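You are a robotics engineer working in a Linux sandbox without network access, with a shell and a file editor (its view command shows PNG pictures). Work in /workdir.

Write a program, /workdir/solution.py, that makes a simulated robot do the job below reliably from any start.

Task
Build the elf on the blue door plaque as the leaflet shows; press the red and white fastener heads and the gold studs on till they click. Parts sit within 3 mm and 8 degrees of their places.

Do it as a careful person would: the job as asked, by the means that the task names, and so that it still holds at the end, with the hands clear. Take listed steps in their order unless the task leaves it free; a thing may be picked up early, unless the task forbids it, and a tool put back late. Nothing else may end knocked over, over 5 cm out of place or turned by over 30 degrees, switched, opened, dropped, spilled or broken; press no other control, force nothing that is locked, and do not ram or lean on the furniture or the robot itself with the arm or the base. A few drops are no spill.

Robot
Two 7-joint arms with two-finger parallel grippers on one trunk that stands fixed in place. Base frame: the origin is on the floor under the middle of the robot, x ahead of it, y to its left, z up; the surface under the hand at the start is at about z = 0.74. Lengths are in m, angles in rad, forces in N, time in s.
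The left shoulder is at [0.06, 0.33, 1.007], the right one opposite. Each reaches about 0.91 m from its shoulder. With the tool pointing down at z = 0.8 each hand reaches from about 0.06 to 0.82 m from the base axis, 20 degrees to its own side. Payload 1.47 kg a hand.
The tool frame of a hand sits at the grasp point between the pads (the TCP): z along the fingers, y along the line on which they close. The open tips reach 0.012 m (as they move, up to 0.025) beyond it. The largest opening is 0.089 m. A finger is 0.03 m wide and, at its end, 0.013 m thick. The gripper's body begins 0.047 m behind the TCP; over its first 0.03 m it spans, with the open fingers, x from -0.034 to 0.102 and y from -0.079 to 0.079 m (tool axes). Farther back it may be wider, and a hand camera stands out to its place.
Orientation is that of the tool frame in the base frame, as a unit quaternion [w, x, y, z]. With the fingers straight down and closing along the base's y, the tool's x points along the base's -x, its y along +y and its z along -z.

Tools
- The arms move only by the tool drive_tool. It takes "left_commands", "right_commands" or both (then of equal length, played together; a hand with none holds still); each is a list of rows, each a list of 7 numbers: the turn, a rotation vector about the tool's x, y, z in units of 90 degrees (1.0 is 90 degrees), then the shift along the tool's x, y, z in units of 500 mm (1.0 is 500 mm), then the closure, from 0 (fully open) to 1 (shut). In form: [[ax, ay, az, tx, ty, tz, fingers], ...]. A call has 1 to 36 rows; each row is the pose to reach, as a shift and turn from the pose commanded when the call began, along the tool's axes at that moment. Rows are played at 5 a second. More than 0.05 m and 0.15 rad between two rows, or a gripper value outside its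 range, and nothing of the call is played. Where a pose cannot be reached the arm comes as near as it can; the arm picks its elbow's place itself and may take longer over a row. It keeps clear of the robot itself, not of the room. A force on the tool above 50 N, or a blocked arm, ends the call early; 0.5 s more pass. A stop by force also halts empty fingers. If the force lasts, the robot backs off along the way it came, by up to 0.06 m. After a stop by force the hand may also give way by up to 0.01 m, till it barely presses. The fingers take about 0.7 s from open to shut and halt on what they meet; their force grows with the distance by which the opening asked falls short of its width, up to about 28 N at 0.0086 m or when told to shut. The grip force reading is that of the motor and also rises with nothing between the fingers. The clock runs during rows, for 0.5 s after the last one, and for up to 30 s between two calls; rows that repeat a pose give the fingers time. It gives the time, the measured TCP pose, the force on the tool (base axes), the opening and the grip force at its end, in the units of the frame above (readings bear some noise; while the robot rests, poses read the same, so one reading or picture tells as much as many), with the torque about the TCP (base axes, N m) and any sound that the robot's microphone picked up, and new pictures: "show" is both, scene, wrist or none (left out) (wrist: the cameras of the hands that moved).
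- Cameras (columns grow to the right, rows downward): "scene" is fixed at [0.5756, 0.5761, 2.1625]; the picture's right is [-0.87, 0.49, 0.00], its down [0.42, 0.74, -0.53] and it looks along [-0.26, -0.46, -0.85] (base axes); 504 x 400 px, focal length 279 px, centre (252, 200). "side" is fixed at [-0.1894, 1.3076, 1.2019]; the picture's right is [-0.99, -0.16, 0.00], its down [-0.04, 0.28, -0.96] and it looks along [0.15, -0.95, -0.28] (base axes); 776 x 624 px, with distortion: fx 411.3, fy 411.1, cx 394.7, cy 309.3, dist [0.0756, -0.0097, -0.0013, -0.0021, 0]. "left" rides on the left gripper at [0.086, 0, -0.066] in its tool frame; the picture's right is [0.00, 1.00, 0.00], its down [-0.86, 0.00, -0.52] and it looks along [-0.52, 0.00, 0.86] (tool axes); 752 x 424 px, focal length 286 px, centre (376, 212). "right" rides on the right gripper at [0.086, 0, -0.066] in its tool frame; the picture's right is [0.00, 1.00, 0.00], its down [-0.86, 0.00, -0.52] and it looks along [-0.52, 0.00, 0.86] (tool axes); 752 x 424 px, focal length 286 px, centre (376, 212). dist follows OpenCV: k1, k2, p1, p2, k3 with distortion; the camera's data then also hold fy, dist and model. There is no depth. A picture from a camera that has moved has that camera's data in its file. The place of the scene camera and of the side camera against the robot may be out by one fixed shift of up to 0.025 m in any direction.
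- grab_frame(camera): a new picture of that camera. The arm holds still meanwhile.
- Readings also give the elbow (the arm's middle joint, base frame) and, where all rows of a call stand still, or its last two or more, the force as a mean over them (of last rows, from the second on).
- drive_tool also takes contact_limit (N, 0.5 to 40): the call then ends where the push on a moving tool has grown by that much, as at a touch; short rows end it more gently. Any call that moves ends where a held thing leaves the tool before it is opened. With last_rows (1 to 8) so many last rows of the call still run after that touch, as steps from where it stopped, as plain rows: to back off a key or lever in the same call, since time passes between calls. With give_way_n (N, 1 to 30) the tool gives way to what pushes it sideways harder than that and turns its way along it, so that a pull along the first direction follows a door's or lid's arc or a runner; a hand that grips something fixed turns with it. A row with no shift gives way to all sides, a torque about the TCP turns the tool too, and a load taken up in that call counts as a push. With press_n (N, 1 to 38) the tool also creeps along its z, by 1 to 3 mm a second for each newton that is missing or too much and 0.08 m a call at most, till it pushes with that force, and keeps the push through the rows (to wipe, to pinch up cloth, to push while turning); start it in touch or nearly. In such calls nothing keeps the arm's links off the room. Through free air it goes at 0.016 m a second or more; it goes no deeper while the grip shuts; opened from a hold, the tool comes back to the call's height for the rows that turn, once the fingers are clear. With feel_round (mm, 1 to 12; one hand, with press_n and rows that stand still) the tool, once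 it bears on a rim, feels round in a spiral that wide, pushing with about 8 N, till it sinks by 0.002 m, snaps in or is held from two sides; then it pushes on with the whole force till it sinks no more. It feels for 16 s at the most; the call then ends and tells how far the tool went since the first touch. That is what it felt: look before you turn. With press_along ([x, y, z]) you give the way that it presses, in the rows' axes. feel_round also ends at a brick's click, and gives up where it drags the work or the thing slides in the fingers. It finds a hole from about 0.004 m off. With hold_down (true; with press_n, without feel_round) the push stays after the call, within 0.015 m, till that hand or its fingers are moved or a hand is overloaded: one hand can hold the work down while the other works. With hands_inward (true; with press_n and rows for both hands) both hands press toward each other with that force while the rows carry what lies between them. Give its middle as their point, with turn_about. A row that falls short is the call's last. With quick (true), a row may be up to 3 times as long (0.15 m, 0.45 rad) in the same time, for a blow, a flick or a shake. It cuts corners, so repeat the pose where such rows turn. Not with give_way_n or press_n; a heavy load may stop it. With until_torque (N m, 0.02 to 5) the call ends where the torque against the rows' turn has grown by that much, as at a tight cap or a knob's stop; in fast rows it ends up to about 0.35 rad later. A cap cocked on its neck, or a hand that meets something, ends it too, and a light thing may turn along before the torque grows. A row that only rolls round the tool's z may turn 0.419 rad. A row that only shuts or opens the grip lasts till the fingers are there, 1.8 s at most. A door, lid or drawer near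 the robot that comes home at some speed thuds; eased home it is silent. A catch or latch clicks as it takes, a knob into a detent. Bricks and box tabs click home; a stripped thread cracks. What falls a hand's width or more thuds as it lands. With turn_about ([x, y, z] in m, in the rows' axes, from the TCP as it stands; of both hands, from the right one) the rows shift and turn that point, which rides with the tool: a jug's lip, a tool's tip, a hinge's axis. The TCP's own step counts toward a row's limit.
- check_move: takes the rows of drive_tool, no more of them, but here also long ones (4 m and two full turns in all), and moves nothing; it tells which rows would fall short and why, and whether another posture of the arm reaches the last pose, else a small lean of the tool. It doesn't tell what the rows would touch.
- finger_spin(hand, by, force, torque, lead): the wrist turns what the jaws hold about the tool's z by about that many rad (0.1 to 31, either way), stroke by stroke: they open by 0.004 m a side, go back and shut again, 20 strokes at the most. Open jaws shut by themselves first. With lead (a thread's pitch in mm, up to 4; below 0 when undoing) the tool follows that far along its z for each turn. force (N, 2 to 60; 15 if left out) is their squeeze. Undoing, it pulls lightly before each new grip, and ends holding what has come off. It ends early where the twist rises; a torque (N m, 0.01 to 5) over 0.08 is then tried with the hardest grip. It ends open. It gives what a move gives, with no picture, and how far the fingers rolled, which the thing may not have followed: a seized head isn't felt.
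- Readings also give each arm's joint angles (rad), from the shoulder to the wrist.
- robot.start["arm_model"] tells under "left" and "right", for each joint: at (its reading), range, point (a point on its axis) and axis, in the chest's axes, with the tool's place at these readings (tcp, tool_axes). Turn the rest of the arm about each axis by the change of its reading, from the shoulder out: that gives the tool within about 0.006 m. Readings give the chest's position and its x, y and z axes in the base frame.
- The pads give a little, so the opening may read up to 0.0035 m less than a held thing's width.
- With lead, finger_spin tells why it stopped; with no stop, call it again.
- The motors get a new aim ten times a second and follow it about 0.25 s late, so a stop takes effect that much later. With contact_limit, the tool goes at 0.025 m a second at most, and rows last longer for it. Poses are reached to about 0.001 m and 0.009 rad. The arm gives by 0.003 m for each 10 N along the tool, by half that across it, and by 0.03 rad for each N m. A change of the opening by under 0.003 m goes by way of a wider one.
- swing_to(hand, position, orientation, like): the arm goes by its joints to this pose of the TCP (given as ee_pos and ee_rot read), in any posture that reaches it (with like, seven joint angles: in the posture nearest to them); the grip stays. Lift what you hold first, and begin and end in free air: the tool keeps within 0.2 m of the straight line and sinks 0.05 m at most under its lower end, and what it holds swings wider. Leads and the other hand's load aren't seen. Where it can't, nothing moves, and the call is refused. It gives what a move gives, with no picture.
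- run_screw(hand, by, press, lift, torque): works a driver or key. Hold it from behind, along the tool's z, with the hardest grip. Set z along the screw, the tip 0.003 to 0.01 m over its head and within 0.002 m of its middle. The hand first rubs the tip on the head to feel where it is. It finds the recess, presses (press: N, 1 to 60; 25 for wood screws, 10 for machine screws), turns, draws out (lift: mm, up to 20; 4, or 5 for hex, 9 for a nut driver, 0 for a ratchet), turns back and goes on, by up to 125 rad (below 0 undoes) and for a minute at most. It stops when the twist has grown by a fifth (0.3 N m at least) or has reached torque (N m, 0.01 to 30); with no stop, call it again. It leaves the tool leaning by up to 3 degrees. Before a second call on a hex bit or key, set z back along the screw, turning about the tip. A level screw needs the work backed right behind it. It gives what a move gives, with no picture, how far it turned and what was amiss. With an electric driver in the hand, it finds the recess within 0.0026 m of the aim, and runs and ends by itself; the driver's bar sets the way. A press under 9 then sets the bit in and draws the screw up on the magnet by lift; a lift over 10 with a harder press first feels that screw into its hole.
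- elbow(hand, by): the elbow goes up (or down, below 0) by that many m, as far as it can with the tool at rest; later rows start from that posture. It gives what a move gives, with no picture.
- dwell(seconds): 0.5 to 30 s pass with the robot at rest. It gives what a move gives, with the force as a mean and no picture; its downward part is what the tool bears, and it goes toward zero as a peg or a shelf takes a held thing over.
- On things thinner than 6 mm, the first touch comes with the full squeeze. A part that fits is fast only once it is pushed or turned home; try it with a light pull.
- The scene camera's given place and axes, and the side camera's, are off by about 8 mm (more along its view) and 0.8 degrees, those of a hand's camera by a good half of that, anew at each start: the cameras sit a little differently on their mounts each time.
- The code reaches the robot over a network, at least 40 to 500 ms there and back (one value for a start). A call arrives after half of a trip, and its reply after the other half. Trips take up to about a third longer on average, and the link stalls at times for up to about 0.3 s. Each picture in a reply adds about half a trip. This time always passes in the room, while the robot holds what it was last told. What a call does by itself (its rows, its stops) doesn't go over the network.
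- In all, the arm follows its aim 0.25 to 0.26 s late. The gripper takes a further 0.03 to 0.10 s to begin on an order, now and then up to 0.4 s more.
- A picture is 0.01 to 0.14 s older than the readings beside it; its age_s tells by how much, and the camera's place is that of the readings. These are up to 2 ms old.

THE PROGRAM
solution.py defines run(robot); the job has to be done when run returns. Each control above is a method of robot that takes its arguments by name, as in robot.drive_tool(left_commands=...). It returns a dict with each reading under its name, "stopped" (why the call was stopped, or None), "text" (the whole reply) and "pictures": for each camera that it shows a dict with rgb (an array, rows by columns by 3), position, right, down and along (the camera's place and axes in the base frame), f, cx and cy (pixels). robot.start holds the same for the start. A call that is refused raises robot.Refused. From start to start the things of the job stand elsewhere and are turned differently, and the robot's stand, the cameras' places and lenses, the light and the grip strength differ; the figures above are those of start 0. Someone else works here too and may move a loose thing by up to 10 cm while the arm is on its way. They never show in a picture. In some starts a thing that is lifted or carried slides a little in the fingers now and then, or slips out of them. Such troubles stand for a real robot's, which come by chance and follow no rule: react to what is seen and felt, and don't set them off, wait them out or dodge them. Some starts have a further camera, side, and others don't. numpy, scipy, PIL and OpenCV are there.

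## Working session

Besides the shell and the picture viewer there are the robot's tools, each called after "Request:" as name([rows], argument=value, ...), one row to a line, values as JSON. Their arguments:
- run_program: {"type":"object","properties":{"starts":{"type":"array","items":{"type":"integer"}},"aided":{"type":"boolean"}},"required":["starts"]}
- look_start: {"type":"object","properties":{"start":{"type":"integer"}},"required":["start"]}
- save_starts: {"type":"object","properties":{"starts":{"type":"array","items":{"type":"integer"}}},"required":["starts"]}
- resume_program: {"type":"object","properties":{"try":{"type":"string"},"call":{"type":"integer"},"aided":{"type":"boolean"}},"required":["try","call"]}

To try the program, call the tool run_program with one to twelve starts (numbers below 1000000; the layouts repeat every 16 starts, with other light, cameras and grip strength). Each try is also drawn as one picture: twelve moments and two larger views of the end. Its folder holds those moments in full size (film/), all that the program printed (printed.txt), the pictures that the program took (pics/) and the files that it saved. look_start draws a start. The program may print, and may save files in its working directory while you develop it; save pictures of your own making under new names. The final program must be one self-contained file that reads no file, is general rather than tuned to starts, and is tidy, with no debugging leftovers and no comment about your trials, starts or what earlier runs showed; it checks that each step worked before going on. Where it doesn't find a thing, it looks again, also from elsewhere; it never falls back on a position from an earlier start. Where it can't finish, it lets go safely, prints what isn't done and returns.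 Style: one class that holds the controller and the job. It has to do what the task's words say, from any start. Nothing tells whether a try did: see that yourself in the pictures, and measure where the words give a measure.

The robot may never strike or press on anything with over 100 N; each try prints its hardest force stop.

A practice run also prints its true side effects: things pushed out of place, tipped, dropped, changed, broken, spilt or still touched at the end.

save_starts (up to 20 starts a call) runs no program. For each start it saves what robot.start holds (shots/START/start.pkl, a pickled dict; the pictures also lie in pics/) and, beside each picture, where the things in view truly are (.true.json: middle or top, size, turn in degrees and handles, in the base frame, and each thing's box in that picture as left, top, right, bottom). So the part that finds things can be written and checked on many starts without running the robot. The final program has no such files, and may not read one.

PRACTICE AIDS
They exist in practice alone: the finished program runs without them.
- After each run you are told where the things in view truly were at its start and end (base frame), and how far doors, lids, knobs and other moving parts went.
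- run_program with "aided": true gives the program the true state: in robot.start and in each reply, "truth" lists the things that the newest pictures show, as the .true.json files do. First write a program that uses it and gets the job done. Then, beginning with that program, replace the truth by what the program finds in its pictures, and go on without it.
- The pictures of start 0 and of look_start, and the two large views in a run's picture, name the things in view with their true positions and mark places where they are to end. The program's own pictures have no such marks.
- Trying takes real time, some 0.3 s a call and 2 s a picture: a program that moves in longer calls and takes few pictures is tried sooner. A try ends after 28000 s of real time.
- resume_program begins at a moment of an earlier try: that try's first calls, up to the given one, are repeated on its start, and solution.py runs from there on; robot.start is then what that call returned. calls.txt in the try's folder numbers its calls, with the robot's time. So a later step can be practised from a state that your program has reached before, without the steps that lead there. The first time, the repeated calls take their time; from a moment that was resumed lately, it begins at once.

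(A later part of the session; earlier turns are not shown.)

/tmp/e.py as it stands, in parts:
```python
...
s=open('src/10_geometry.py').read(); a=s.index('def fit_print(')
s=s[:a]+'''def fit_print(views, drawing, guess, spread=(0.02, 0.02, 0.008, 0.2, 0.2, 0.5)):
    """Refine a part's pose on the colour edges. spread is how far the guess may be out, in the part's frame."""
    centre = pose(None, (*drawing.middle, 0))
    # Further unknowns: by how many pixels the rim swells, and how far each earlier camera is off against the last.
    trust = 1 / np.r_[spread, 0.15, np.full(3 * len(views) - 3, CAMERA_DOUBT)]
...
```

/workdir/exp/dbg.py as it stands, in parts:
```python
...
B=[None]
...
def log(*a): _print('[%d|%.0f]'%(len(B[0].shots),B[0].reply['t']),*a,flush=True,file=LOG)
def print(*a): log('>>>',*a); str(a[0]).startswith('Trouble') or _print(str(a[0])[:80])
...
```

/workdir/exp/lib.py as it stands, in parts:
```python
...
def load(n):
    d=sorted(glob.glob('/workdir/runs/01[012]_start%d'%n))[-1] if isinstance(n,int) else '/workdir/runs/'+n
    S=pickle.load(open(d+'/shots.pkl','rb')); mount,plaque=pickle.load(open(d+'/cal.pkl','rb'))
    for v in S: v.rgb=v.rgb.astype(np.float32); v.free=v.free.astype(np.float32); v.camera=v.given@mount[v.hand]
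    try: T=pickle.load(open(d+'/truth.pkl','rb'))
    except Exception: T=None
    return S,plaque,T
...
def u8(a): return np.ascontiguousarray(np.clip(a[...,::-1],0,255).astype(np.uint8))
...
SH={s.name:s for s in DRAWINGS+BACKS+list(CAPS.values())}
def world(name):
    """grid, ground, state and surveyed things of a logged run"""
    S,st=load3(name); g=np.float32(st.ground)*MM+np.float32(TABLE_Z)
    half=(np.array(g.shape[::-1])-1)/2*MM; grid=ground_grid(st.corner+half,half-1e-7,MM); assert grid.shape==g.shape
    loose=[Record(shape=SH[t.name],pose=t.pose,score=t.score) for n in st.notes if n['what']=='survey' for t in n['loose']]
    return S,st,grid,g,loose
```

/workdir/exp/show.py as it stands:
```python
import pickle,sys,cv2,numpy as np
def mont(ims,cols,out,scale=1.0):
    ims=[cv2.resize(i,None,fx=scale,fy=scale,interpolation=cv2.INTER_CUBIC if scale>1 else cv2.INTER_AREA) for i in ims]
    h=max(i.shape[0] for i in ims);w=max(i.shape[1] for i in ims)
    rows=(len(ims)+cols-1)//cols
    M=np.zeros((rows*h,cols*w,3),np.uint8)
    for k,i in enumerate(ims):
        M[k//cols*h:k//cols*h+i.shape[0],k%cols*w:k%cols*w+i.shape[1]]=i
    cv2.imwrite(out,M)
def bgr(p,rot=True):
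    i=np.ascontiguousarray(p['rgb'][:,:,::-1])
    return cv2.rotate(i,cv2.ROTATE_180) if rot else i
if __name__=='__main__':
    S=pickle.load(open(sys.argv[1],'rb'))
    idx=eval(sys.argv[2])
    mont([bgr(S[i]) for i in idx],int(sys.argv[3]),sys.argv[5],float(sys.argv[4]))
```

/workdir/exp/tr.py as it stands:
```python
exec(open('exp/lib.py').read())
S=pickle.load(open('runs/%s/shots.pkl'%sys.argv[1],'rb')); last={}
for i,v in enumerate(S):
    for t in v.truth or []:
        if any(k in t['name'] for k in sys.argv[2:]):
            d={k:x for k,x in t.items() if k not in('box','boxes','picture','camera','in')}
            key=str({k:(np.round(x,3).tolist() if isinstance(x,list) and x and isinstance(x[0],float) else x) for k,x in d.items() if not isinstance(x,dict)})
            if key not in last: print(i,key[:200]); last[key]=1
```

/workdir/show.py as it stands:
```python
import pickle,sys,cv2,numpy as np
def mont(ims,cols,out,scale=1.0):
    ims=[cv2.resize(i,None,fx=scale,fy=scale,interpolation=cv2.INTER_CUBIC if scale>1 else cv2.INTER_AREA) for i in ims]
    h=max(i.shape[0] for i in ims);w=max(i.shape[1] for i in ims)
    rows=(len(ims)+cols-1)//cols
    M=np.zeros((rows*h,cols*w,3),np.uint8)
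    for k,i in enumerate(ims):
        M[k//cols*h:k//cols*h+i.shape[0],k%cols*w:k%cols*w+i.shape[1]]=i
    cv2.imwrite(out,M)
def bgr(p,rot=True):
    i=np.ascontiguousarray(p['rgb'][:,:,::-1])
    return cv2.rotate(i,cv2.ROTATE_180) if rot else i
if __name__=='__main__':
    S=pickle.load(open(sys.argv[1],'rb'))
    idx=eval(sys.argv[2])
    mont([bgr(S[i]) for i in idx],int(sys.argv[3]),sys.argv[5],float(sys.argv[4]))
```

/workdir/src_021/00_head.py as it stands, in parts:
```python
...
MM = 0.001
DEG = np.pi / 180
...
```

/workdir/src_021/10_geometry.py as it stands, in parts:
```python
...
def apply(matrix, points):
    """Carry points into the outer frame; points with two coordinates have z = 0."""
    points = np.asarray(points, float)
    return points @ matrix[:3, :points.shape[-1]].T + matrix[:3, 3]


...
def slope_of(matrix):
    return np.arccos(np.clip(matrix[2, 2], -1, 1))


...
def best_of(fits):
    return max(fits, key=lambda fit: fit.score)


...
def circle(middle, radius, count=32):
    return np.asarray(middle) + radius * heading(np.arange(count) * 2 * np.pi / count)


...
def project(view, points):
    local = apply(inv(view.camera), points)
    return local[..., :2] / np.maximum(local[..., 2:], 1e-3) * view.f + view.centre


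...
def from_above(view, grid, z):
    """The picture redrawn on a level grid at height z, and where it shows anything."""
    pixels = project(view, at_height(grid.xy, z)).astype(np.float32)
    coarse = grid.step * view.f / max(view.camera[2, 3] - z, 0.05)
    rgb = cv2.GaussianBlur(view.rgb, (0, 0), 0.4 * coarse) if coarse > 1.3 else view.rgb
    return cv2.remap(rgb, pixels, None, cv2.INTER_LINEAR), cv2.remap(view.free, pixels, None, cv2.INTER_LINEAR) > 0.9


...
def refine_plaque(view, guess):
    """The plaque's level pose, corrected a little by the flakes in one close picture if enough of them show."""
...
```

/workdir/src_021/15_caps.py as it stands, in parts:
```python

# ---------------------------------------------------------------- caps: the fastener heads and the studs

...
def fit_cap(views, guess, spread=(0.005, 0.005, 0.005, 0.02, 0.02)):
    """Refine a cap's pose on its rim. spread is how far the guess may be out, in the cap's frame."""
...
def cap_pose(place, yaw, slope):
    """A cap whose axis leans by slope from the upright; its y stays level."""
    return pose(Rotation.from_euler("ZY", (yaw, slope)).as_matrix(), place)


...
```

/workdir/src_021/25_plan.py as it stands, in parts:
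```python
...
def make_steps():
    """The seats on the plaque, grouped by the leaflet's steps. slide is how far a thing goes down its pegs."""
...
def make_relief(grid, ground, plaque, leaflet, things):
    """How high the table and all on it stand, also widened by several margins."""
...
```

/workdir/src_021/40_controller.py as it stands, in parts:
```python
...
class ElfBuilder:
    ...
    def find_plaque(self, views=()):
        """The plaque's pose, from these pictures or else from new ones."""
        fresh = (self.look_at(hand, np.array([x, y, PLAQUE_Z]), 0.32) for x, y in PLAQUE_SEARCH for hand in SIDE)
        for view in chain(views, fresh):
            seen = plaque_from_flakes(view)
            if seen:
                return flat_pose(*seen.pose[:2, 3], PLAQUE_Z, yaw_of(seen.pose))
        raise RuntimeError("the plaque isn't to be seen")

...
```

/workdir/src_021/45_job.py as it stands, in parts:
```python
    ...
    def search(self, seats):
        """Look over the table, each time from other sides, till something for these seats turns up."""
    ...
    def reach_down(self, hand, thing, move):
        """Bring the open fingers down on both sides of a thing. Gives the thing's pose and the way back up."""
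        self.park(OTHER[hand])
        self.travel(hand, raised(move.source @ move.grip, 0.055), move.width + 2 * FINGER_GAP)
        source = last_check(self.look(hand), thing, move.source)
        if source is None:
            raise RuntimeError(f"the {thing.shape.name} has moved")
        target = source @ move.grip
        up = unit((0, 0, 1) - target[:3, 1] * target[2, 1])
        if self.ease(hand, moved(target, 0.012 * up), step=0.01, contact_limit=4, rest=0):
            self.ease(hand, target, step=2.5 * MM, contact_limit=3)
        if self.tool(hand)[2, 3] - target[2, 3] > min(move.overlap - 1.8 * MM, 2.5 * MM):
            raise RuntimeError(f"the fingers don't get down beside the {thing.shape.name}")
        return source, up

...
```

```bash
cd /workdir; awk -F'[[|]' '$2>=117 && $2<=165' runs/021_start106/log.txt | grep -v "plaque \[\| last \| load \|  drive" | sed 's/fastener head/fh/g' | cut -c1-150; tail -1 runs/021_*/log.txt | grep cpu
```

```text
[118|1307]  cap gold 0.59 [558.   13.9 759.5] 0 ['gold', 'gold']
[118|1307] PLAN gold stud left 0.8 w 14.0 ov 5.5 [-111.9    0.     0. ] -> left ankle [152.3   0.    0. ] 
[119|1324]  held w 14.7 [0.  0.  0.6]
[119|1328] DROP gold stud [614.7  72.3 795.4] 0
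[119|1331] >>> Trouble: the gold stud slipped out of the fingers.
[121|1335] round [614.6  72.4 754. ] hea0.99 whi0.83 whi0.80 red0.93 red0.86 whi0.87 red0.90 red0.86 gol0.85
[123|1348]  cap gold 0.37 [585.1  51.6 760.9] 90 ['gold', 'gold']
[123|1348] PLAN gold stud left 10.5 w 14.0 ov 6.0 [78.3 30.   0. ] -> rest [734.8  32.  761.4] 90 [-150.   30.    0.] 
[124|1376] >>> Trouble: the fingers have no proper hold of the gold stud.
[126|1384] round [583.5  48.9 759. ] hea0.99 whi0.83 whi0.80 red0.93 red0.86 whi0.87 red0.91 red0.88 gol0.85
[128|1399]  cap gold 0.44 [585.2  49.9 760.9] 90 ['gold', 'gold']
[128|1399] PLAN gold stud right 14.0 w 14.0 ov 7.0 [-36.6 -20.    0. ] -> rest [554.8  17.  761.4] 90 [120. -20.   0.] 
[129|1436] >>> Trouble: the fingers have no proper hold of the gold stud.
[131|1451] round [585.5  49.6 759. ] hea0.99 whi0.83 whi0.80 red0.93 red0.86 whi0.87 red0.89 red0.88 gol0.86
[133|1471]  cap gold 0.49 [585.9  48.2 760.9] 90 ['gold', 'gold']
[133|1471] PLAN gold stud right 0.0 w 15.0 ov 6.5 [105. -30.   0.] -> rest [554.8  17.  761. ] 90 [120. -30.   0.] 
[134|1504]  held w 15.9 [-0.3  0.  -0.3]
[136|1523]  cap gold 0.41 [553.6  15.7 760.9] 90 ['gold', 'gold']
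[136|1523] PLAN gold stud right 10.7 w 14.0 ov 2.5 [175.1  60.    0. ] -> rest [554.8  17.  763.6] 15 [150. -15.   0.] 
[137|1553] >>> Trouble: the fingers have no proper hold of the gold stud.
[139|1566] round [554.9  17.1 760.8] hea0.99 whi0.83 whi0.80 red0.93 red0.86 whi0.87 red0.92 red0.90 gol0.82
[141|1583]  cap gold 0.44 [556.9  15.1 760.9] 90 ['gold', 'gold']
[141|1583] PLAN gold stud left 0.0 w 15.0 ov 6.5 [105. -10.  -0.] -> rest [554.8  17.  761. ] 90 [120. -10.   0.] 
[142|1617]  held w 15.6 [-0.  0.  0.]
[144|1632]  cap gold 0.41 [555.   16.7 760.9] 90 ['gold', 'gold']
[144|1632] PLAN gold stud left 0.0 w 15.0 ov 6.5 [105. -10.  -0.] -> rest [554.8  17.  761. ] 90 [120. -10.   0.] 
[145|1667]  held w 14.2 [0.3 0.  0.1]
[147|1682]  cap gold 0.52 [554.5  16.  760.9] 90 ['gold', 'gold']
[147|1682] PLAN gold stud left 0.0 w 15.0 ov 6.5 [105. -10.  -0.] -> rest [554.8  17.  761. ] 90 [120. -10.   0.] 
[148|1718]  held w 15.0 [-0.1  0.  -0.6]
[150|1732]  cap gold 0.46 [555.9  17.4 759.5] 0 ['gold', 'gold']
[150|1732] PLAN gold stud left 0.0 w 15.0 ov 6.5 [120. -10.   0.] -> rest [554.8  17.  761. ] 0 [120. -10.   0.] 
[151|1750]  held w 14.8 [-0.2  0.   0. ]
[153|1764]  cap gold 0.46 [554.8  16.4 760.9] 90 ['gold', 'gold']
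[153|1764] PLAN gold stud left 0.0 w 15.0 ov 6.5 [105. -10.   0.] -> rest [554.8  17.  761. ] 90 [120. -10.   0.] 
[154|1795]  held w 15.3 [-0.3  0.   0.1]
[156|1811]  cap gold 0.39 [554.4  19.1 759.5] 0 ['gold', 'gold']
[156|1811] PLAN gold stud left 0.0 w 15.0 ov 6.5 [120. -10.   0.] -> rest [554.8  17.  761. ] 0 [120. -10.  -0.] 
[157|1829]  held w 15.1 [0.  0.  0.2]
[157|1838] >>> Trouble: the gold stud doesn't come to lie as it should.
[159|1843] round [555.3  17.1 762.1] hea0.99 whi0.83 whi0.80 red0.93 red0.86 whi0.87 red0.91 red0.90 gol0.81
[161|1858]  cap gold 0.36 [554.9  16.3 760.9] 90 ['gold', 'gold']
[161|1858] PLAN gold stud left 0.0 w 15.0 ov 6.5 [105. -10.  -0.] -> rest [554.8  17.  761. ] 90 [120. -10.   0.] 
[162|1890]  held w 15.7 [-0.   0.   0.6]
[164|1905]  cap gold 0.45 [554.2  17.6 760.9] 90 ['gold', 'gold']
[164|1905] PLAN gold stud left 0.0 w 15.0 ov 6.5 [105. -10.  -0.] -> rest [554.8  17.  761. ] 90 [120. -10.  -0.] 
[165|1939]  held w 16.3 [ 0.   0.  -0.2]tail: option used in invalid context -- 1
```

```bash
cd /workdir; cat exp/vz.py exp/vn.py
```

```text
# vz.py run halfsize scale cols shot... : crops round the nearest note's pose, with its outline
exec(open('exp/lib.py').read())
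a=sys.argv[1]; S,st=load3(int(a) if a.isdigit() else a); r,sc,c=int(sys.argv[2]),float(sys.argv[3]),int(sys.argv[4]); ims=[]
for i in map(int,sys.argv[5:]):
    v=S[i]; k=min((k for k in st.notes if 'pose' in k),key=lambda k:abs(k['n']-1.2-i)); sh=SH[k['name']]; P=k['pose'] if k.get('fit') is None else k['fit']
    u=np.int32(project(v,apply(P,sh.middle))+.5); big=cv2.copyMakeBorder(u8(np.clip(v.rgb,0,None)**.8*3.1),300,300,300,300,0)
    im=cv2.resize(big[u[1]-r+300:u[1]+r+300,u[0]-r+300:u[0]+r+300],None,fx=sc,fy=sc,interpolation=cv2.INTER_CUBIC)
    for Q in [along_outline(sh.outline,3*MM)]+[circle(h,HOLE_RADIUS,8) for h in getattr(sh,'holes',[])]:
        for q in (project(v,apply(P,Q))-u+r+.5)*sc-.5: cv2.circle(im,tuple(np.int32(q+.5)),1,(255,0,255),-1)
    cv2.putText(im,'%d %s'%(i,k['what']),(1,12),0,.45,(0,255,0)); ims.append(im)
ims+=[0*ims[0]]*(-len(ims)%c)
cv2.imwrite('v/a.png',np.vstack([np.hstack(ims[i:i+c]) for i in range(0,len(ims),c)]))
# vn.py run what size scale cols [shot numbers]
exec(open('exp/lib.py').read())
run=sys.argv[1]; S,st=load3(int(run) if run.isdigit() else run); what=sys.argv[2].split(','); r=int(sys.argv[3]); sc=float(sys.argv[4]); only=list(map(int,sys.argv[6:])); ims=[]
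for k in st.notes:
    if k['what'] not in what or (only and k['n'] not in only): continue
    sh=SH[k['name']]
    if not only and sh.flat!=(r>45): continue
    for i in ([k['n']-2,k['n']-1] if k['what'] in('cap','sits') else [k['n']-1]):
        v=S[i]; P=k['pose']; u=np.int32(project(v,apply(P,sh.middle))+.5); big=cv2.copyMakeBorder(u8(v.rgb**.7*5.3),200,200,200,200,0)
        im=cv2.resize(big[u[1]-r+200:u[1]+r+200,u[0]-r+200:u[0]+r+200],None,fx=sc,fy=sc,interpolation=cv2.INTER_CUBIC)
        for Q,col in((P,(255,0,0)),(k.get('fit'),(0,255,255))):
            if Q is None: continue
            H=project(v,apply(Q,sh.points[::2])) if sh.flat else cv2.convexHull(np.float32(project(v,apply(Q,CAP_BODY))))[:,0]
            for q in (H-u+r+.5)*sc-.5: cv2.circle(im,tuple(np.int32(q+.5)),1 if not sh.flat else 0,col,-1)
        cv2.putText(im,'%d %s'%(k['n'],k['what']),(1,12),0,.45,(0,255,0)); ims.append(im)
mont(ims,int(sys.argv[5]),'v/a.png'); print(len(ims))
```

```bash
cd /workdir; ./py exp/vn.py 021_start106 cap 24 3.4 8 118 123 128 133 136 141 144 147 150 153 156 161; ./py exp/tr.py 021_start106 stud | cut -c1-140 | head -20
```

```text
24
26 {'name': 'large stud', 'centre': [0.485, -0.354, 0.746], 'size': [0.014, 0.014, 0.012], 'yaw': -6.0, 'tilt': 0, 'foot_top_z': [0.74, 0.75
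52 {'name': 'large stud', 'centre': [0.579, -0.36, 0.746], 'size': [0.014, 0.014, 0.012], 'yaw': -4.0, 'tilt': 0, 'foot_top_z': [0.74, 0.752
68 {'name': 'large stud', 'centre': [0.531, 0.076, 0.794], 'size': [0.014, 0.014, 0.012], 'yaw': 27.0, 'tilt': 0, 'foot_top_z': [0.788, 0.8]
70 {'name': 'large stud', 'centre': [0.536, 0.079, 0.771], 'size': [0.014, 0.014, 0.012], 'yaw': 26.0, 'tilt': 0, 'foot_top_z': [0.765, 0.77
106 {'name': 'large stud', 'centre': [0.546, -0.376, 0.746], 'size': [0.014, 0.014, 0.012], 'yaw': -6.0, 'tilt': 0, 'foot_top_z': [0.74, 0.7
111 {'name': 'large stud', 'centre': [0.528, 0.117, 0.761], 'size': [0.014, 0.014, 0.012], 'yaw': 170.0, 'tilt': 90, 'foot_top_z': [0.753, 0
131 {'name': 'large stud', 'centre': [0.584, 0.048, 0.761], 'size': [0.014, 0.014, 0.012], 'yaw': 154.0, 'tilt': 85, 'foot_top_z': [0.751, 0
268 {'name': 'large stud', 'centre': [0.556, 0.121, 0.761], 'size': [0.014, 0.014, 0.012], 'yaw': -156.0, 'tilt': 85, 'foot_top_z': [0.751, 
273 {'name': 'large stud', 'centre': [0.553, 0.01, 0.76], 'size': [0.014, 0.014, 0.012], 'yaw': -38.0, 'tilt': 180, 'foot_top_z': [0.754, 0.
278 {'name': 'large stud', 'centre': [0.543, 0.127, 0.76], 'size': [0.014, 0.014, 0.012], 'yaw': -29.0, 'tilt': 0, 'foot_top_z': [0.754, 0.7
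281 {'name': 'large stud', 'centre': [0.535, 0.154, 0.795], 'size': [0.014, 0.014, 0.012], 'yaw': -56.0, 'tilt': 0, 'foot_top_z': [0.789, 0.
311 {'name': 'large stud', 'centre': [0.533, 0.155, 0.771], 'size': [0.014, 0.014, 0.012], 'yaw': -56.0, 'tilt': 0, 'foot_top_z': [0.765, 0.
357 {'name': 'large stud', 'centre': [0.537, 0.081, 0.771], 'size': [0.014, 0.014, 0.012], 'yaw': 25.0, 'tilt': 0, 'foot_top_z': [0.765, 0.7
406 {'name': 'large stud', 'centre': [0.535, 0.16, 0.771], 'size': [0.014, 0.014, 0.012], 'yaw': -56.0, 'tilt': 0, 'foot_top_z': [0.765, 0.7
411 {'name': 'large stud', 'centre': [0.537, 0.084, 0.771], 'size': [0.014, 0.014, 0.012], 'yaw': 25.0, 'tilt': 0, 'foot_top_z': [0.765, 0.7
436 {'name': 'large stud', 'centre': [0.536, 0.161, 0.771], 'size': [0.014, 0.014, 0.012], 'yaw': -56.0, 'tilt': 0, 'foot_top_z': [0.765, 0.
451 {'name': 'large stud', 'centre': [0.538, 0.084, 0.771], 'size': [0.014, 0.014, 0.012], 'yaw': 25.0, 'tilt': 0, 'foot_top_z': [0.765, 0.7
479 {'name': 'large stud', 'centre': [0.535, 0.164, 0.771], 'size': [0.014, 0.014, 0.012], 'yaw': -57.0, 'tilt': 0, 'foot_top_z': [0.765, 0.
481 {'name': 'large stud', 'centre': [0.536, 0.087, 0.771], 'size': [0.014, 0.014, 0.012], 'yaw': 24.0, 'tilt': 0, 'foot_top_z': [0.765, 0.7
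484 {'name': 'large stud', 'centre': [0.535, 0.163, 0.771], 'size': [0.014, 0.014, 0.012], 'yaw': -57.0, 'tilt': 0, 'foot_top_z': [0.765, 0.
```

View /workdir/v/a.png

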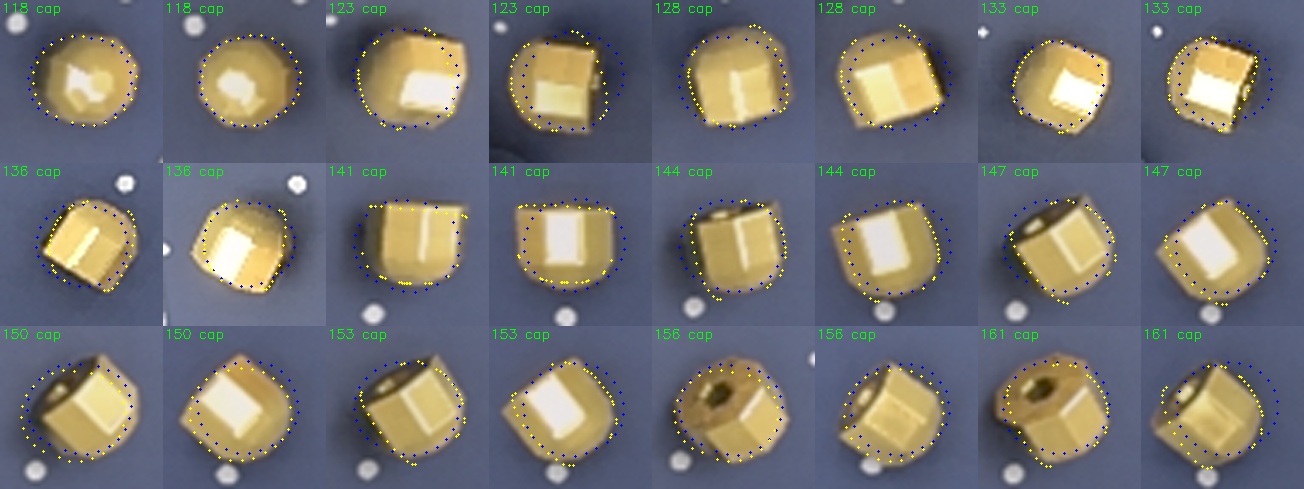

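```bash
cd /workdir; cat > exp/ep.py <<'E'
# ep.py run... : one line for each drop of a cap, with what followed
import sys,re
for run in sys.argv[1:]:
    print('==',run); out=''
    for l in open('/workdir/runs/%s/log.txt'%run):
        m=re.match(r'\[(\d+)\|(\d+)\] (.*)',l)
        if not m: continue
        n,t,x=m.groups()
        if x.startswith('DROP'): out+='\n%s D%s'%(n,x[5:8])
        elif x.startswith(' cap'): p=x.split(); s=re.search(r'\] (\d+)',x).group(1); out+=' %s:%s%s/%s'%(n,p[1][0],p[2][1:],s)
        elif x.startswith('PLAN') and ('fastener' in x or 'stud' in x): out+='>inf' if ' inf ' in x else '>B' if 'w 15.0' in x else '>A' if 'w 11.0' in x else '>r' if 'rest' in x else '>S'
        elif 'snap' in x: out+=' OK\n'
        elif 'Trouble' in x:
            if out[-4:-3]=='D' : continue
            for k,v in (('proper','!hold'),('get down','!down'),('where it','!gone'),('has moved','!moved'),('slipped','!slip'),('to be seen','!SEARCH'),("go on",'!goon'),('come to lie','!lie'),('no way',''),('come up','!up'),('skipped','!SKIP'),('','!?'+x[12:50])):
                if k in x: out+=v; break
    out=re.sub(r'( \d+:\w\.\d+/\d+>B(!lie)?){3,}',' BLOOP',out)
    print('\n'.join(l[:230] for l in out.split('\n') if l.strip()))
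E
python3 exp/ep.py 021_start97 021_start108 021_start106 021_start110
```

```text
== 021_start97
!hold!hold 72:w.46/0>S
73 Dwhi 77:w.77/0>B 80:w.54/0>S OK
 84:r.69/0>S
85 Dred 89:r.57/90>B!hold 94:r.57/90>B 97:r.56/90>r 100:r.51/90>r 103:r.80/0>S
104 Dred 108:r.81/0>S
109 Dred 113:r.63/0>S
114 Dred 118:r.75/0>S
119 Dred 123:r.71/0>S
124 Dred 128:r.55/0>S!moved 133:r.56/0>S OK
134 Dred 138:r.86/180>r 141:r.43/90>r!hold 146:r.72/90>r 149:r.85/0>S
150 Dred 154:r.56/0>S!moved 159:r.53/0>B 162:r.70/0>S OK
 166:r.67/0>S OK
 170:w.63/0>S OK
 174:g.54/0>S
175 Dgol 179:g.63/0>S
180 Dgol 184:g.69/180>r 187:g.75/180>r 190:g.42/90>r 193:g.60/0>S
194 Dgol 198:g.39/90>B 201:g.51/90>r 204:g.48/0>S
205 Dgol 209:g.37/90>B!down 214:g.35/90>inf 218:r.75/0>S OK
 222:g.46/90>B!down 227:w.57/0>S
228 Dwhi 232:w.61/180!gone 236:r.70/0>S OK
 240:w.60/0>S OK
 244:w.44/0!gone 248:w.42/180>B 251:w.65/180>r 254:w.50/90>r 257:w.82/0>S
258 Dwhi 262:w.73/0>B 265:w.78/0>S OK
 269:g.39/0>inf 273:g.42/90>B 276:g.38/90>r!hold 281:g.43/90>r 284:g.60/0>S OK
 288:g.40/0>inf!SEARCH 320:g.36/0>inf!SKIP
327 Dhea
332 Dhea
== 021_start108
 65:g.60/0>S
66 Dgol 70:w.41/0>S OK
 74:w.60/0>S
75 Dwhi 79:w.58/0>S
80 Dwhi 84:w.56/0>S OK
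!slip 89:w.55/0>S!hold 94:w.57/0>B!moved 99:w.42/0>S
100 Dwhi 104:w.35/0>S!hold 109:w.57/0>S
110 Dwhi 114:w.54/0>S
115 Dwhi 119:w.69/0>S
120 Dwhi 124:w.40/0>inf 128:w.61/0>S
129 Dwhi 133:r.71/0>S
134 Dred 138:w.02/0!gone 142:w.41/0>B!down 147:w.23/0!gone 151:r.70/0>S
152 Dred 156:r.53/90>r 159:r.63/90>r 162:r.75/0>S
163 Dred 167:r.50/0>S
168 Dred 172:r.70/180>inf 176:w.51/180>inf 180:g.67/0>S
181 Dgol 185:w.53/0>S
186 Dwhi 190:g.45/0>S!moved 195:w.70/180>B 198:w.59/180>r 201:w.34/0>S!hold 206:w.37/90>r 209:w.58/0>S OK
 213:g.49/90>r 216:g.54/90>r!hold 221:g.42/90>r!hold BLOOP 241:g.53/0>S!hold 246:r.78/0>S OK
 250:r.87/0>S
251 Dred 255:r.48/0>S
256 Dred 260:r.48/0>S
261 Dred 265:r.40/0>S!moved 270:r.41/0>S OK
 275:g.49/90>r!hold 280:r.22/0!gone 284:w.38/90>inf 288:r.64/180>inf 292:w.41/90>inf 296:w.27/90!gone 300:w.20/0!gone 304:w.18/90!gone 308:w.22/90!gone 314:w.22/90!gone 332:w.25/90!gone!SKIP
== 021_start106
!hold 67:g.88/0>S OK
 71:w.50/0>S
72 Dwhi 76:w.69/180>B 79:w.94/180>r 82:w.45/90>r 85:w.85/0>S
86 Dwhi 90:w.84/180>r 93:w.37/0>S!hold 98:w.42/90>r 101:w.81/0>S OK
 105:g.87/0>S!hold 110:g.88/0>S
111 Dgol 115:g.60/90>r 118:g.59/0>S
119 Dgol 123:g.37/90>r!hold 128:g.44/90>r!hold 133:g.49/90>B 136:g.41/90>r!hold BLOOP!moved 261:g.39/90>r 264:g.54/90>r 267:g.70/0>S
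268 Dgol 272:g.43/90>A 275:g.40/0>S
276 Dgol 280:g.65/0>S OK
 284:w.68/0>S
285 Dwhi 289:w.73/90>r 292:w.70/90>r 295:w.82/0>S
296 Dwhi 300:w.38/0>S!goon 309:w.20/90!gone 313:w.85/0>S
314 Dwhi 318:w.69/90>B 321:w.53/90>A 324:w.40/90>r 327:w.83/0>S
328 Dwhi 332:w.59/90>B 335:w.61/90>r 338:w.62/0>S
339 Dwhi 343:w.48/0>S OK
!hold 348:w.59/0>S!slip 353:w.58/0>B!hold 358:w.53/0>S!moved 363:w.56/0>S!slip 368:w.59/0>B!moved 373:w.59/0>S!hold 378:w.57/0>S!slip 383:w.59/0>B!slip 388:w.59/0>S!hold 393:w.58/0>S!hold 398:w.59/0>B!moved 403:w.59/0>S!moved 408:
== 021_start110
!slip!down!slip 82:w.41/0>S
83 Dwhi 87:w.50/0>S
88 Dwhi 92:w.69/180>r 95:w.41/0>S!hold 100:w.44/0>S
101 Dwhi 105:w.43/90>r!down 110:w.22/0!gone 114:w.51/90>r 117:w.45/90>r 120:w.69/0>S
121 Dwhi 125:w.44/90>r!slip 130:w.88/180>r 133:w.49/90>r!down 138:w.59/90>r!down 143:w.52/90>B 146:w.56/90>r 149:w.63/0>S
150 Dwhi 154:w.45/0>S
155 Dwhi 159:w.61/0>S!hold 164:w.52/0>S!hold BLOOP 261:w.61/0>S
262 Dwhi BLOOP 349:w.56/90>r 352:w.53/0>S
353 Dwhi 357:w.74/180>r 360:w.37/90>B 363:w.43/0>S!hold 368:w.36/90>B 371:w.45/90>r 374:w.52/90>B 377:w.55/90>r 380:w.64/0>B 383:w.75/0>S OK
 387:r.69/0>S
388 Dred 392:w.35/0>S OK
 396:w.32/90>A!moved 401:g.74/0>S
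402 Dgol 406:g.78/0>S!slip 411:r.81/0>S OK
 415:w.58/0>S OK
 419:g.39/180>r 422:g.47/0>B 425:g.45/90>B 428:g.38/0>S!hold 433:g.39/90>r!hold 438:g.42/90>B 441:g.38/0>S
442 Dgol 446:r.74/0>S
447 Dred 451:r.50/0>S
452 Dred 456:r.52/0>S
457 Dred 461:w.25/0!gone 465:r.64/0>S
466 Dred 470:r.88/180>r BLOOP 482:r.64/90>r 485:r.82/0>B!lie 490:r.75/0>S OK
 494:g.42/90>r 497:g.60/0>B 500:g.64/0>S
501 Dgol 505:g.44/0>S OK
!slip 511:g.58/0>S!goon!? the right arm was stopped on its way. 522:g.67/0>S OK
 526:r.63/0>S
527 Dred 531:r.83/180>r 534:r.47/90>r 537:r.79/180>r 540:r.64/90>r 543:r.81/0>S
544 Dred 548:r.77/0>S!slip 553:r.86/180>r 556:r.60/90>r 559:r.87/0>S OK
 563:w.33/90>r 566:w.40/90>r 569:w.60/0>S OK
!SEARCH!SEARCH!SKIP
```

```bash
cd /workdir; awk -F'[[|]' '$2>=503 && $2<=523' runs/021_start110/log.txt | sed 's/fastener head/fh/g; s/stopped in row//; s/the force on the tool/F/' | cut -c1-190 | head -64
```

```text
[503|6326] round [421.5  -1.6 754. ] hea0.99 red0.93 red0.89
[505|6335]  cap gold 0.44 [417.8   1.  772.7] 0 ['gold', 'gold']
[505|6335] PLAN gold stud right 0.9 w 14.0 ov 5.0 [-27.9  10.    0. ] -> left ankle [-27.8  10.    0. ] 
[506|6341]  last 0.61 [-0.   0.1  0. ] [-0.   0.1 -0. ]
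[506|6348]   drive [] err [-0.4 -0.8 -0.7] w 14.5  ['heard: snap']
[506|6352]  held w 14.5 [ 0.6  0.  -0.1]
[507|6354]  load 0.56 [1.6 1.3 0.3] [ 0.  0. -0.]
[507|6354]  plaque None
[507|6356]   drive [15, 6] err [-0.5  2.4 14.7] w 0.2  1 (right hand): the held thing left the tool; the commanded pose is now the measured one 
[507|6356] >>> Trouble: the gold stud slipped out of the fingers.
[509|6369] round [413.6   3.2 754. ] hea0.99 red0.93 red0.89
[511|6379]  cap gold 0.58 [414.6   2.6 771.3] 0 ['gold', 'gold']
[511|6379] PLAN gold stud right 0.9 w 14.0 ov 5.0 [-33.8  10.    0. ] -> left ankle [-27.8  10.    0. ] 
[512|6396]  last 0.68 [ 0.1 -0.2  0. ] [ 0. -0.  0.]
[512|6406]  held w 14.4 [ 0.4  0.  -0.5]
[513|6408]  load 0.64 [-0.   1.4 -0. ] [ 0.  0. -0.]
[513|6408]  plaque None
[513|6414]   drive [1, 6] err [0.2 0.1 3.5] w 14.4  12 (right hand): F changed by as much as was asked; the commanded pose now lies on the row's line, as far along as the tool got 
[513|6416]   drive [1, 12] err [-0.1 -0.1  5.1] w 14.4  
[514|6419]  load 0.66 [ 0.7 -0.3  0.1] [0. 0. 0.]
[514|6419]  plaque None
[514|6425]   drive [1, 6] err [0.5 0.4 3.7] w 14.4  11 (right hand): F changed by as much as was asked; the commanded pose now lies on the row's line, as far along as the tool got 
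[514|6427]   drive [1, 12] err [-0.3 -0.2  5.3] w 14.4  
[515|6430]  load 0.70 [-0.1 -0.1 -0. ] [0. 0. 0.]
[515|6430]  plaque None
[515|6436]   drive [1, 6] err [-0.6 -1.2  4. ] w 14.4  12 (right hand): F changed by as much as was asked; the commanded pose now lies on the row's line, as far along as the tool got 
[515|6438]   drive [1, 12] err [-0.1 -0.2  5.8] w 14.4  7 (right hand): F changed by as much as was asked; the commanded pose now lies on the row's line, as far along as the tool got 
[516|6441]  load 0.70 [0.3 0.  0. ] [ 0.  0. -0.]
[516|6441]  plaque None
[516|6447]   drive [1, 6] err [ 0.1 -0.3  4. ] w 14.4  11 (right hand): F changed by as much as was asked; the commanded pose now lies on the row's line, as far along as the tool got 
[516|6449]   drive [1, 12] err [-0.3 -0.3  5.7] w 14.4  7 (right hand): F changed by as much as was asked; the commanded pose now lies on the row's line, as far along as the tool got 
[517|6452]  load 0.66 [-0.2 -0.1 -0. ] [0. 0. 0.]
[517|6452]  plaque None
[517|6458]   drive [1, 6] err [0.3 0.1 3.9] w 14.4  11 (right hand): F changed by as much as was asked; the commanded pose now lies on the row's line, as far along as the tool got 
[517|6460]   drive [1, 12] err [-0.4 -0.1  5.7] w 14.4  7 (right hand): F changed by as much as was asked; the commanded pose now lies on the row's line, as far along as the tool got 
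[518|6463]  load 0.70 [ 0.1 -0.   0. ] [ 0.  0. -0.]
[518|6463]  plaque None
[518|6469]   drive [1, 6] err [-0.9  0.   3.9] w 14.4  10 (right hand): F changed by as much as was asked; the commanded pose now lies on the row's line, as far along as the tool got 
[518|6471]   drive [1, 12] err [-0.5 -0.3  5.6] w 14.4  7 (right hand): F changed by as much as was asked; the commanded pose now lies on the row's line, as far along as the tool got 
[518|6471] >>> Trouble: the gold stud at the left ankle doesn't go on.
[518|6475]   drive [] err [-70.3  -0.8 -19.7] w 14.1  7 (right hand): F passed its limit at 50 N (the readings are from after the stop); the commanded pose is now the measured one ['heard: p
[518|6476]   drive [15, 3] err [-0.9 -1.7 53.3] w 14.1  2 (right hand): F changed by as much as was asked; the commanded pose now lies on the row's line, as far along as the tool got 
[518|6478] >>> Trouble: the right arm was stopped on its way.
[520|6491] PLAQUE MOVED [ -6.2 109.6   0.    0.    0.  -14.6]
[520|6491] round [544.6  45.1 754. ] hea0.99 red0.93 red0.89
[522|6501]  cap gold 0.67 [545.9  37.  770.5] 0 ['gold', 'gold']
[522|6501] PLAN gold stud right 0.5 w 14.0 ov 5.5 [-45.8   0.    0. ] -> left ankle [-87.4   0.    0. ] 
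[523|6515]  last 0.68 [ 0.9 -0.9  0. ] [ 0.1 -0.1  0. ]
[523|6525]  held w 14.5 [-0.2  0.   0.7]
```

```bash
cd /workdir; awk -F'[[|]' '$2>=339 && $2<=364' runs/021_start106/log.txt | sed 's/fastener head/fh/g; s/stopped in row//; s/the force on the tool/F/' | cut -c1-170 | head -64
```

```text
[339|4486]  last 0.68 [ 0.3 -0.3  0. ] [ 0.2 -0.1  0. ]
[339|4498]  held w 13.9 [-0.1  0.   0.6]
[339|4501] DROP white fh [593.   86.3 795.4] 0
[339|4504] >>> Trouble: the white fh slipped out of the fingers.
[341|4515] round [593.2  86.4 754. ] hea0.99 whi0.87 red0.89 red0.87 whi0.79 red0.88 red0.87
[343|4530]  cap white 0.48 [592.8  84.9 777.2] 0 ['white', 'white']
[343|4530] PLAN white fh left 0.5 w 14.0 ov 5.5 [78.4  0.   0. ] -> right knee [152.3   0.    0. ] 
[344|4538]  last 0.81 [-0.8 -1.4  0. ] [-0.1 -0.2  0. ]
[344|4544]   drive [] err [-0.8  0.6 -0.6] w 12.6  ['heard: snap']
[344|4546] >>> Trouble: the fingers have no proper hold of the white fh.
[346|4554] round [590.2  86.8 765. ] hea0.99 whi0.87 red0.89 red0.87 whi0.79 red0.88 red0.89
[348|4569]  cap white 0.59 [595.1  87.8 777.2] 0 ['white', 'white']
[348|4569] PLAN white fh left 0.5 w 14.0 ov 6.5 [128.8   0.    0. ] -> right knee [-162.7    0.     0. ] 
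[349|4576]  last 0.34 [-0.2  0.6 -0. ] [0. 0. 0.]
[349|4586]   drive [10] err [ 3.9  3.3 -2.2] w 0.1  3 (left hand): the held thing left the tool; the commanded pose is now the measured one 
[349|4586] >>> Trouble: the white fh slipped out of the fingers.
[351|4592] round [596.  89. 754.] hea0.99 whi0.87 red0.89 red0.87 whi0.79 red0.88 red0.87
[353|4605]  cap white 0.58 [595.5  90.2 777.2] 0 ['white', 'red']
[353|4605] PLAN white fh left 2.1 w 15.0 ov 4.5 [45.  0.  0.] -> rest [554.8  17.  761. ] 0 [-120.    0.    0.] 
[354|4616]  last 0.37 [-1.8 -0.3  0. ] [ 0.  0. -0.]
[354|4625] >>> Trouble: the fingers have no proper hold of the white fh.
[356|4634] round [590.8  89.5 765. ] hea0.99 whi0.87 red0.89 red0.87 whi0.79 red0.88 red0.88
[358|4649]  cap white 0.53 [593.9  86.5 777.2] 0 ['white', 'white']
[358|4649] PLAN white fh left 0.7 w 14.0 ov 6.5 [167.2   0.    0. ] -> right knee [167.3   0.    0. ] 
[359|4655]  last 0.94 [3.2 1.5 0. ] None
[359|4655] >>> Trouble: the white fh has moved.
[361|4660] round [591.7  89.2 765. ] hea0.99 whi0.87 red0.89 red0.87 whi0.79 red0.88 red0.88
[363|4676]  cap white 0.56 [595.9  89.8 777.2] 0 ['white', 'white']
[363|4676] PLAN white fh left 3.6 w 14.0 ov 6.5 [-179.5    0.     0. ] -> right knee [167.3   0.    0. ] 
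[364|4682]  last 0.94 [ 0.6 -0.9  0. ] [ 0. -0. -0.]
[364|4693]   drive [10] err [ 0.5  2.1 -2.2] w 0.0  3 (left hand): the held thing left the tool; the commanded pose is now the measured one 
[364|4693] >>> Trouble: the white fh slipped out of the fingers.
```

```bash
cd /workdir; ./py exp/vn.py 021_start108 cap 24 3.2 8 70 89 99 104 124 138 142 147 176 201 206 284 292 296 300 304 308 280 288 275
```

```text
40
```

View /workdir/v/a.png

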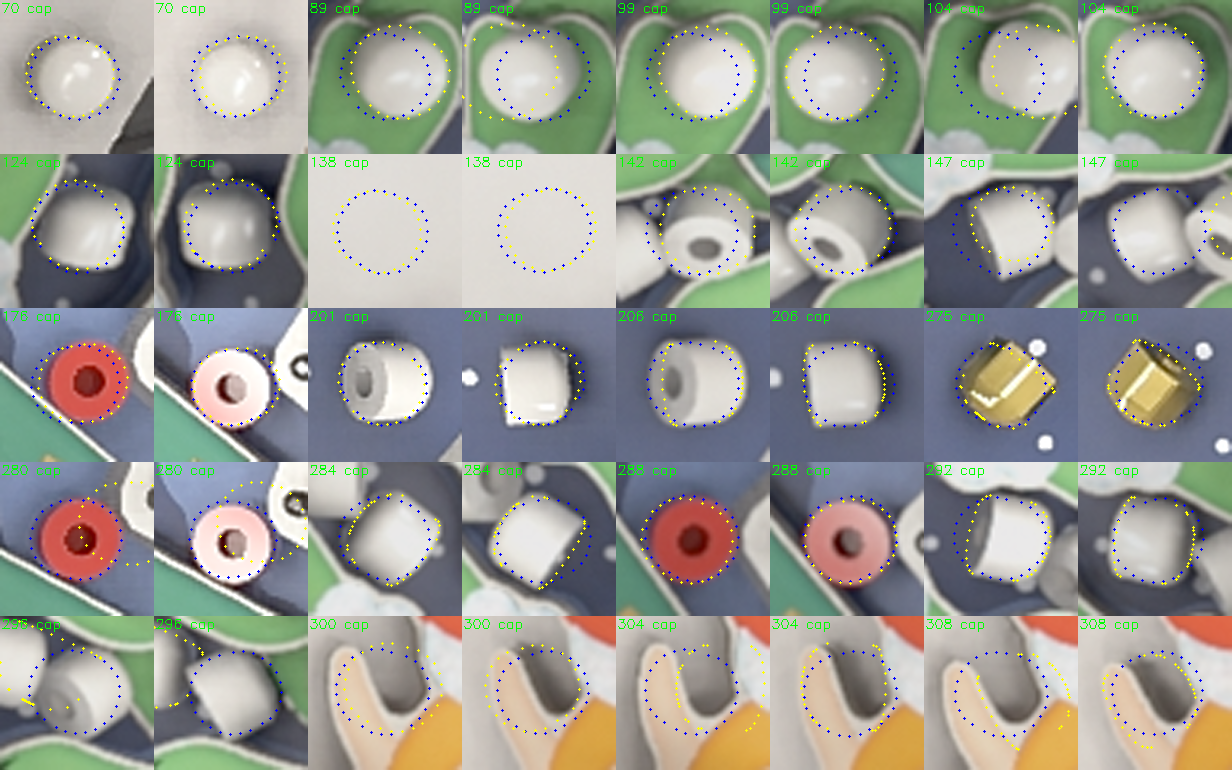

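```bash
cd /workdir; cat > exp/cs.py <<'E'
# collect cap inspections with truth -> exp/capset.pkl
exec(open('exp/lib.py').read())
out=[]
for run in ('021_start97','021_start108','021_start106','021_start110'):
    S,st,grid,g,loose=world(run); drops=[k for k in st.notes if k['what']=='drop']; seen=[]; tot=0
    for k in st.notes:
        if k['what']!='cap': continue
        n=k['n']; tot+=1
        if S.tags[n-1]!='inspect': continue
        T=[t for i in (n-2,n-1) for t in S.raw[i].truth or [] if ('fastener' in t['name'] or 'stud' in t['name']) and np.linalg.norm(np.array(t['centre'][:2])-k['pose'][:2,3])<.012]
        T=min(T,key=lambda t:np.linalg.norm(np.array(t['centre'][:2])-k['pose'][:2,3])) if T else None
        if sum(np.linalg.norm(p-k['fit'][:3,3])<.004 for p in seen[-12:])>=3: continue
        seen.append(k['fit'][:3,3]); d=([x for x in drops if x['n']<=n] or drops[:1])[-1]
        vs=[S[n-2],S[n-1]]
        for v in vs: v.truth=None; v.rgb=v.rgb.astype(np.float16); v.free=v.free.astype(np.uint8)
        P=refine_plaque(S[n-2],d['plaque'])
        out.append(dict(run=run,n=n,name=k['name'],pose=k['pose'],fit=k['fit'],truth=T,plaque=P,seated=d['seated']))
    print(run,tot,len(out),sum(o['truth'] is not None for o in out))
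pickle.dump(out,open('exp/capset.pkl','wb'))
for o in out:
    if o['truth'] and (o['truth']['tilt']>10 or o['truth']['centre'][2]>.766 or slope_of(o['fit'])>.1): print(o['run'][9:],o['n'],o['name'][:3],o['truth']['tilt'],'%.0f'%(slope_of(o['fit'])/DEG),np.round((o['fit'][:3,3]-o['truth']['centre'])*1e3).astype(int),end=' | ')
E
T=500 ./py exp/cs.py
```

```text
021_start97 55 54 33
021_start108 59 105 67
021_start106 119 146 93
021_start110 130 215 148
97 89 red 86 90 [-1 -1  0] | 97 94 red 90 90 [-1  0  0] | 97 97 red 86 90 [1 0 0] | 97 100 red 86 90 [-1  0  0] | 97 108 red 0 0 [-1  0  0] | 97 113 red 0 0 [-1  0  0] | 97 118 red 0 0 [-1 -1  1] | 97 128 red 0 0 [ 0 -2  5] | 97 133 red 0 0 [-1  0  0] | 97 138 red 180 180 [-1  0  0] | 97 141 red 108 90 [0 1 0] | 97 154 red 0 0 [-1 -2  5] | 97 159 red 0 0 [-1  0  0] | 97 190 gol 114 90 [0 1 0] | 97 232 whi 172 180 [-1  0  2] | 97 254 whi 90 90 [-2  1  0] | 97 276 gol 114 90 [-3 -1  0] | 108 84 whi 0 0 [ 1 -1  5] | 108 89 whi 0 0 [2 1 6] | 108 94 whi 0 0 [2 2 6] | 108 99 whi 0 0 [1 1 1] | 108 114 whi 0 0 [2 2 5] | 108 124 whi 86 0 [-1  1 -2] | 108 142 whi 142 0 [1 0 2] | 108 156 red 86 90 [ 2 -1  0] | 108 159 red 86 90 [ 0 -1  0] | 108 167 red 28 0 [ 0  2 -1] | 108 172 red 180 180 [0 1 1] | 108 176 whi 180 180 [0 1 1] | 108 195 whi 180 180 [0 1 1] | 108 198 whi 180 180 [0 0 1] | 108 201 whi 108 0 [-1  0 -1] | 108 206 whi 108 90 [ 1 -1  0] | 108 255 red 28 0 [2 2 4] | 108 260 red 33 0 [ 0  1 -2] | 108 265 red 25 0 [1 0 4] | 108 270 red 25 0 [ 0 -1  4] | 108 280 red 180 0 [ 6 -4 12] | 108 288 red 180 180 [0 0 1] | 106 76 whi 180 180 [1 1 1] | 106 79 whi 180 180 [1 0 0] | 106 82 whi 108 90 [1 1 0] | 106 90 whi 180 180 [ 2 -1  1] | 106 115 gol 90 90 [ 1 -1  0] | 106 133 gol 85 90 [2 0 0] | 106 272 gol 85 90 [ 0 -1  0] | 106 275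 gol 180 0 [2 0 5] | 106 318 whi 90 90 [2 0 0] | 106 324 whi 86 90 [ 2 -1  0] | 106 332 whi 90 90 [1 0 0] | 106 335 whi 86 90 [2 0 0] | 106 343 whi 0 0 [ 2 -2  5] | 106 348 whi 0 0 [4 1 6] | 106 353 whi 0 0 [4 1 6] | 106 358 whi 0 0 [ 2 -2  6] | 106 368 whi 0 0 [4 1 6] | 106 488 whi 0 0 [3 1 6] | 110 92 whi 180 180 [-2  0  1] | 110 95 whi 108 0 [-2  2 -1] | 110 100 whi 108 0 [-2  1 -1] | 110 105 whi 86 90 [-1  0  0] | 110 114 whi 86 90 [-1  0  0] | 110 117 whi 86 90 [-1  1  0] | 110 125 whi 86 90 [-2 -1  0] | 110 130 whi 180 180 [-1  0  1] | 110 133 whi 90 90 [-1  0  0] | 110 138 whi 90 90 [0 1 0] | 110 146 whi 90 90 [-1  1  0] | 110 154 whi 0 0 [-1  1  1] | 110 159 whi 0 0 [1 1 5] | 110 164 whi 0 0 [-1 -1  5] | 110 169 whi 0 0 [-1  0  1] | 110 266 whi 86 0 [-1  2 -1] | 110 357 whi 180 180 [-2  0  1] | 110 374 whi 90 90 [0 1 0] | 110 377 whi 90 90 [-1  1  0] | 110 411 red 1 0 [-2  0  0] | 110 422 gol 114 0 [-1  0 -1] | 110 425 gol 114 90 [-1  0  0] | 110 428 gol 114 0 [-1  0 -1] | 110 451 red 0 0 [-2  0  0] | 110 456 red 0 0 [-1  0  0] | 110 465 red 0 0 [-2  0  1] | 110 470 red 180 180 [-2  0  1] | 110 473 red 90 90 [-1  1  0] | 110 479 red 86 90 [-2  1  0] | 110 482 red 90 90 [-1  1  0] | 110 511 gol 0 0 [0 1 0] | 110 522 gol 0 0 [-1  0  0] | 110 531 red 180 180 [-2  0  1] | 110 534 red 108 90 [-1  2  0] | 110 537 red 180 180 [-1  0  1] | 110 540 red 86 90 [-2  0  0] | 110 553 red 180 180 [-1  1  0] | 110 556 red 90 90 [-2  0  0] | 110 563 whi 86 90 [-1  0  0] | 
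```

```bash
cd /workdir; cat > exp/cl.py <<'E'
exec(open('exp/lib.py').read())
SET=pickle.load(open('exp/capset.pkl','rb')); W={}; SEATS={s.name:s for s in chain(*make_steps())}
def case(o):
    if o['run'] not in W: W.clear(); W[o['run']]=world(o['run'])
    S,st,grid,g,_=W[o['run']]; vs=[S[o['n']-2],S[o['n']-1]]
    seated=[Record(shape=SEATS[n].shape,pose=o['plaque']@SEATS[n].pose) for n in o['seated']]
    return vs,Record(shape=SH[o['name']],pose=o['pose']),make_relief(grid,g,o['plaque'],st.leaflet,seated)
def crop(v,P,body,r=24,sc=3.2,txt=''):
    u=np.int32(project(v,P[:3,3])+.5); big=cv2.copyMakeBorder(u8(np.clip(v.rgb,0,None)**.7*5.3),200,200,200,200,0)
    im=cv2.resize(big[u[1]-r+200:u[1]+r+200,u[0]-r+200:u[0]+r+200],None,fx=sc,fy=sc,interpolation=cv2.INTER_CUBIC)
    for q in (cv2.convexHull(np.float32(project(v,apply(P,body))))[:,0]-u+r+.5)*sc-.5: cv2.circle(im,tuple(np.int32(q+.5)),1,(255,0,255),-1)
    cv2.putText(im,txt,(1,12),0,.42,(0,255,0)); return im
E
cat > exp/g1.py <<'E'
exec(open('exp/cl.py').read())
def body(prof): return np.vstack([np.c_[circle((0,0),r,24),np.full(24,h)] for r,h in prof])*MM
Bs=[CAP_BODY]+[body(((r,-5.5),(r,a),(r*.86,a+(t-a)*.5),(r*.53,a+(t-a)*.86),(1,t))) for r in (7,7.25,7.5) for a,t in ((1.8,6.5),(2.6,6.5),(1,6.5),(2,7))]
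R=[]
for o in [o for o in SET if o['name']=='gold stud' and o['fit'][2,3]>.757][:30]:
    vs,cap,rel=case(o); row=[]
    for B in Bs:
        CAP_BODY=B; best=None
        if slope_of(o['fit'])>.1:
            st=[cap_pose(o['fit'][:3,3],y*DEG,s*DEG) for y in range(0,360,45) for s in (88,112)] if B is Bs[0] else None
            if st: 
                CAP_BODY=Bs[5]; g=best_of(fit_cap(vs,p,(.003,.003,.003,.3,.01)) for p in st).pose; CAP_BODY=B
        else: g=o['fit']
        row.append(fit_cap(vs,g,(.003,.003,.003,.1,.01)).score)
    R.append((slope_of(o['fit'])>.1,*row))
R=np.array(R); print(R[R[:,0]>0].mean(0),(R[:,0]>0).sum()); print(R[R[:,0]==0].mean(0))
E
T=500 ./py exp/g1.py
```

```text
[1.   0.58 0.65 0.63 0.63 0.64 0.63 0.62 0.63 0.63 0.6  0.57 0.6  0.59] 19
[0.   0.57 0.57 0.56 0.58 0.57 0.54 0.53 0.55 0.54 0.49 0.47 0.51 0.48]
```

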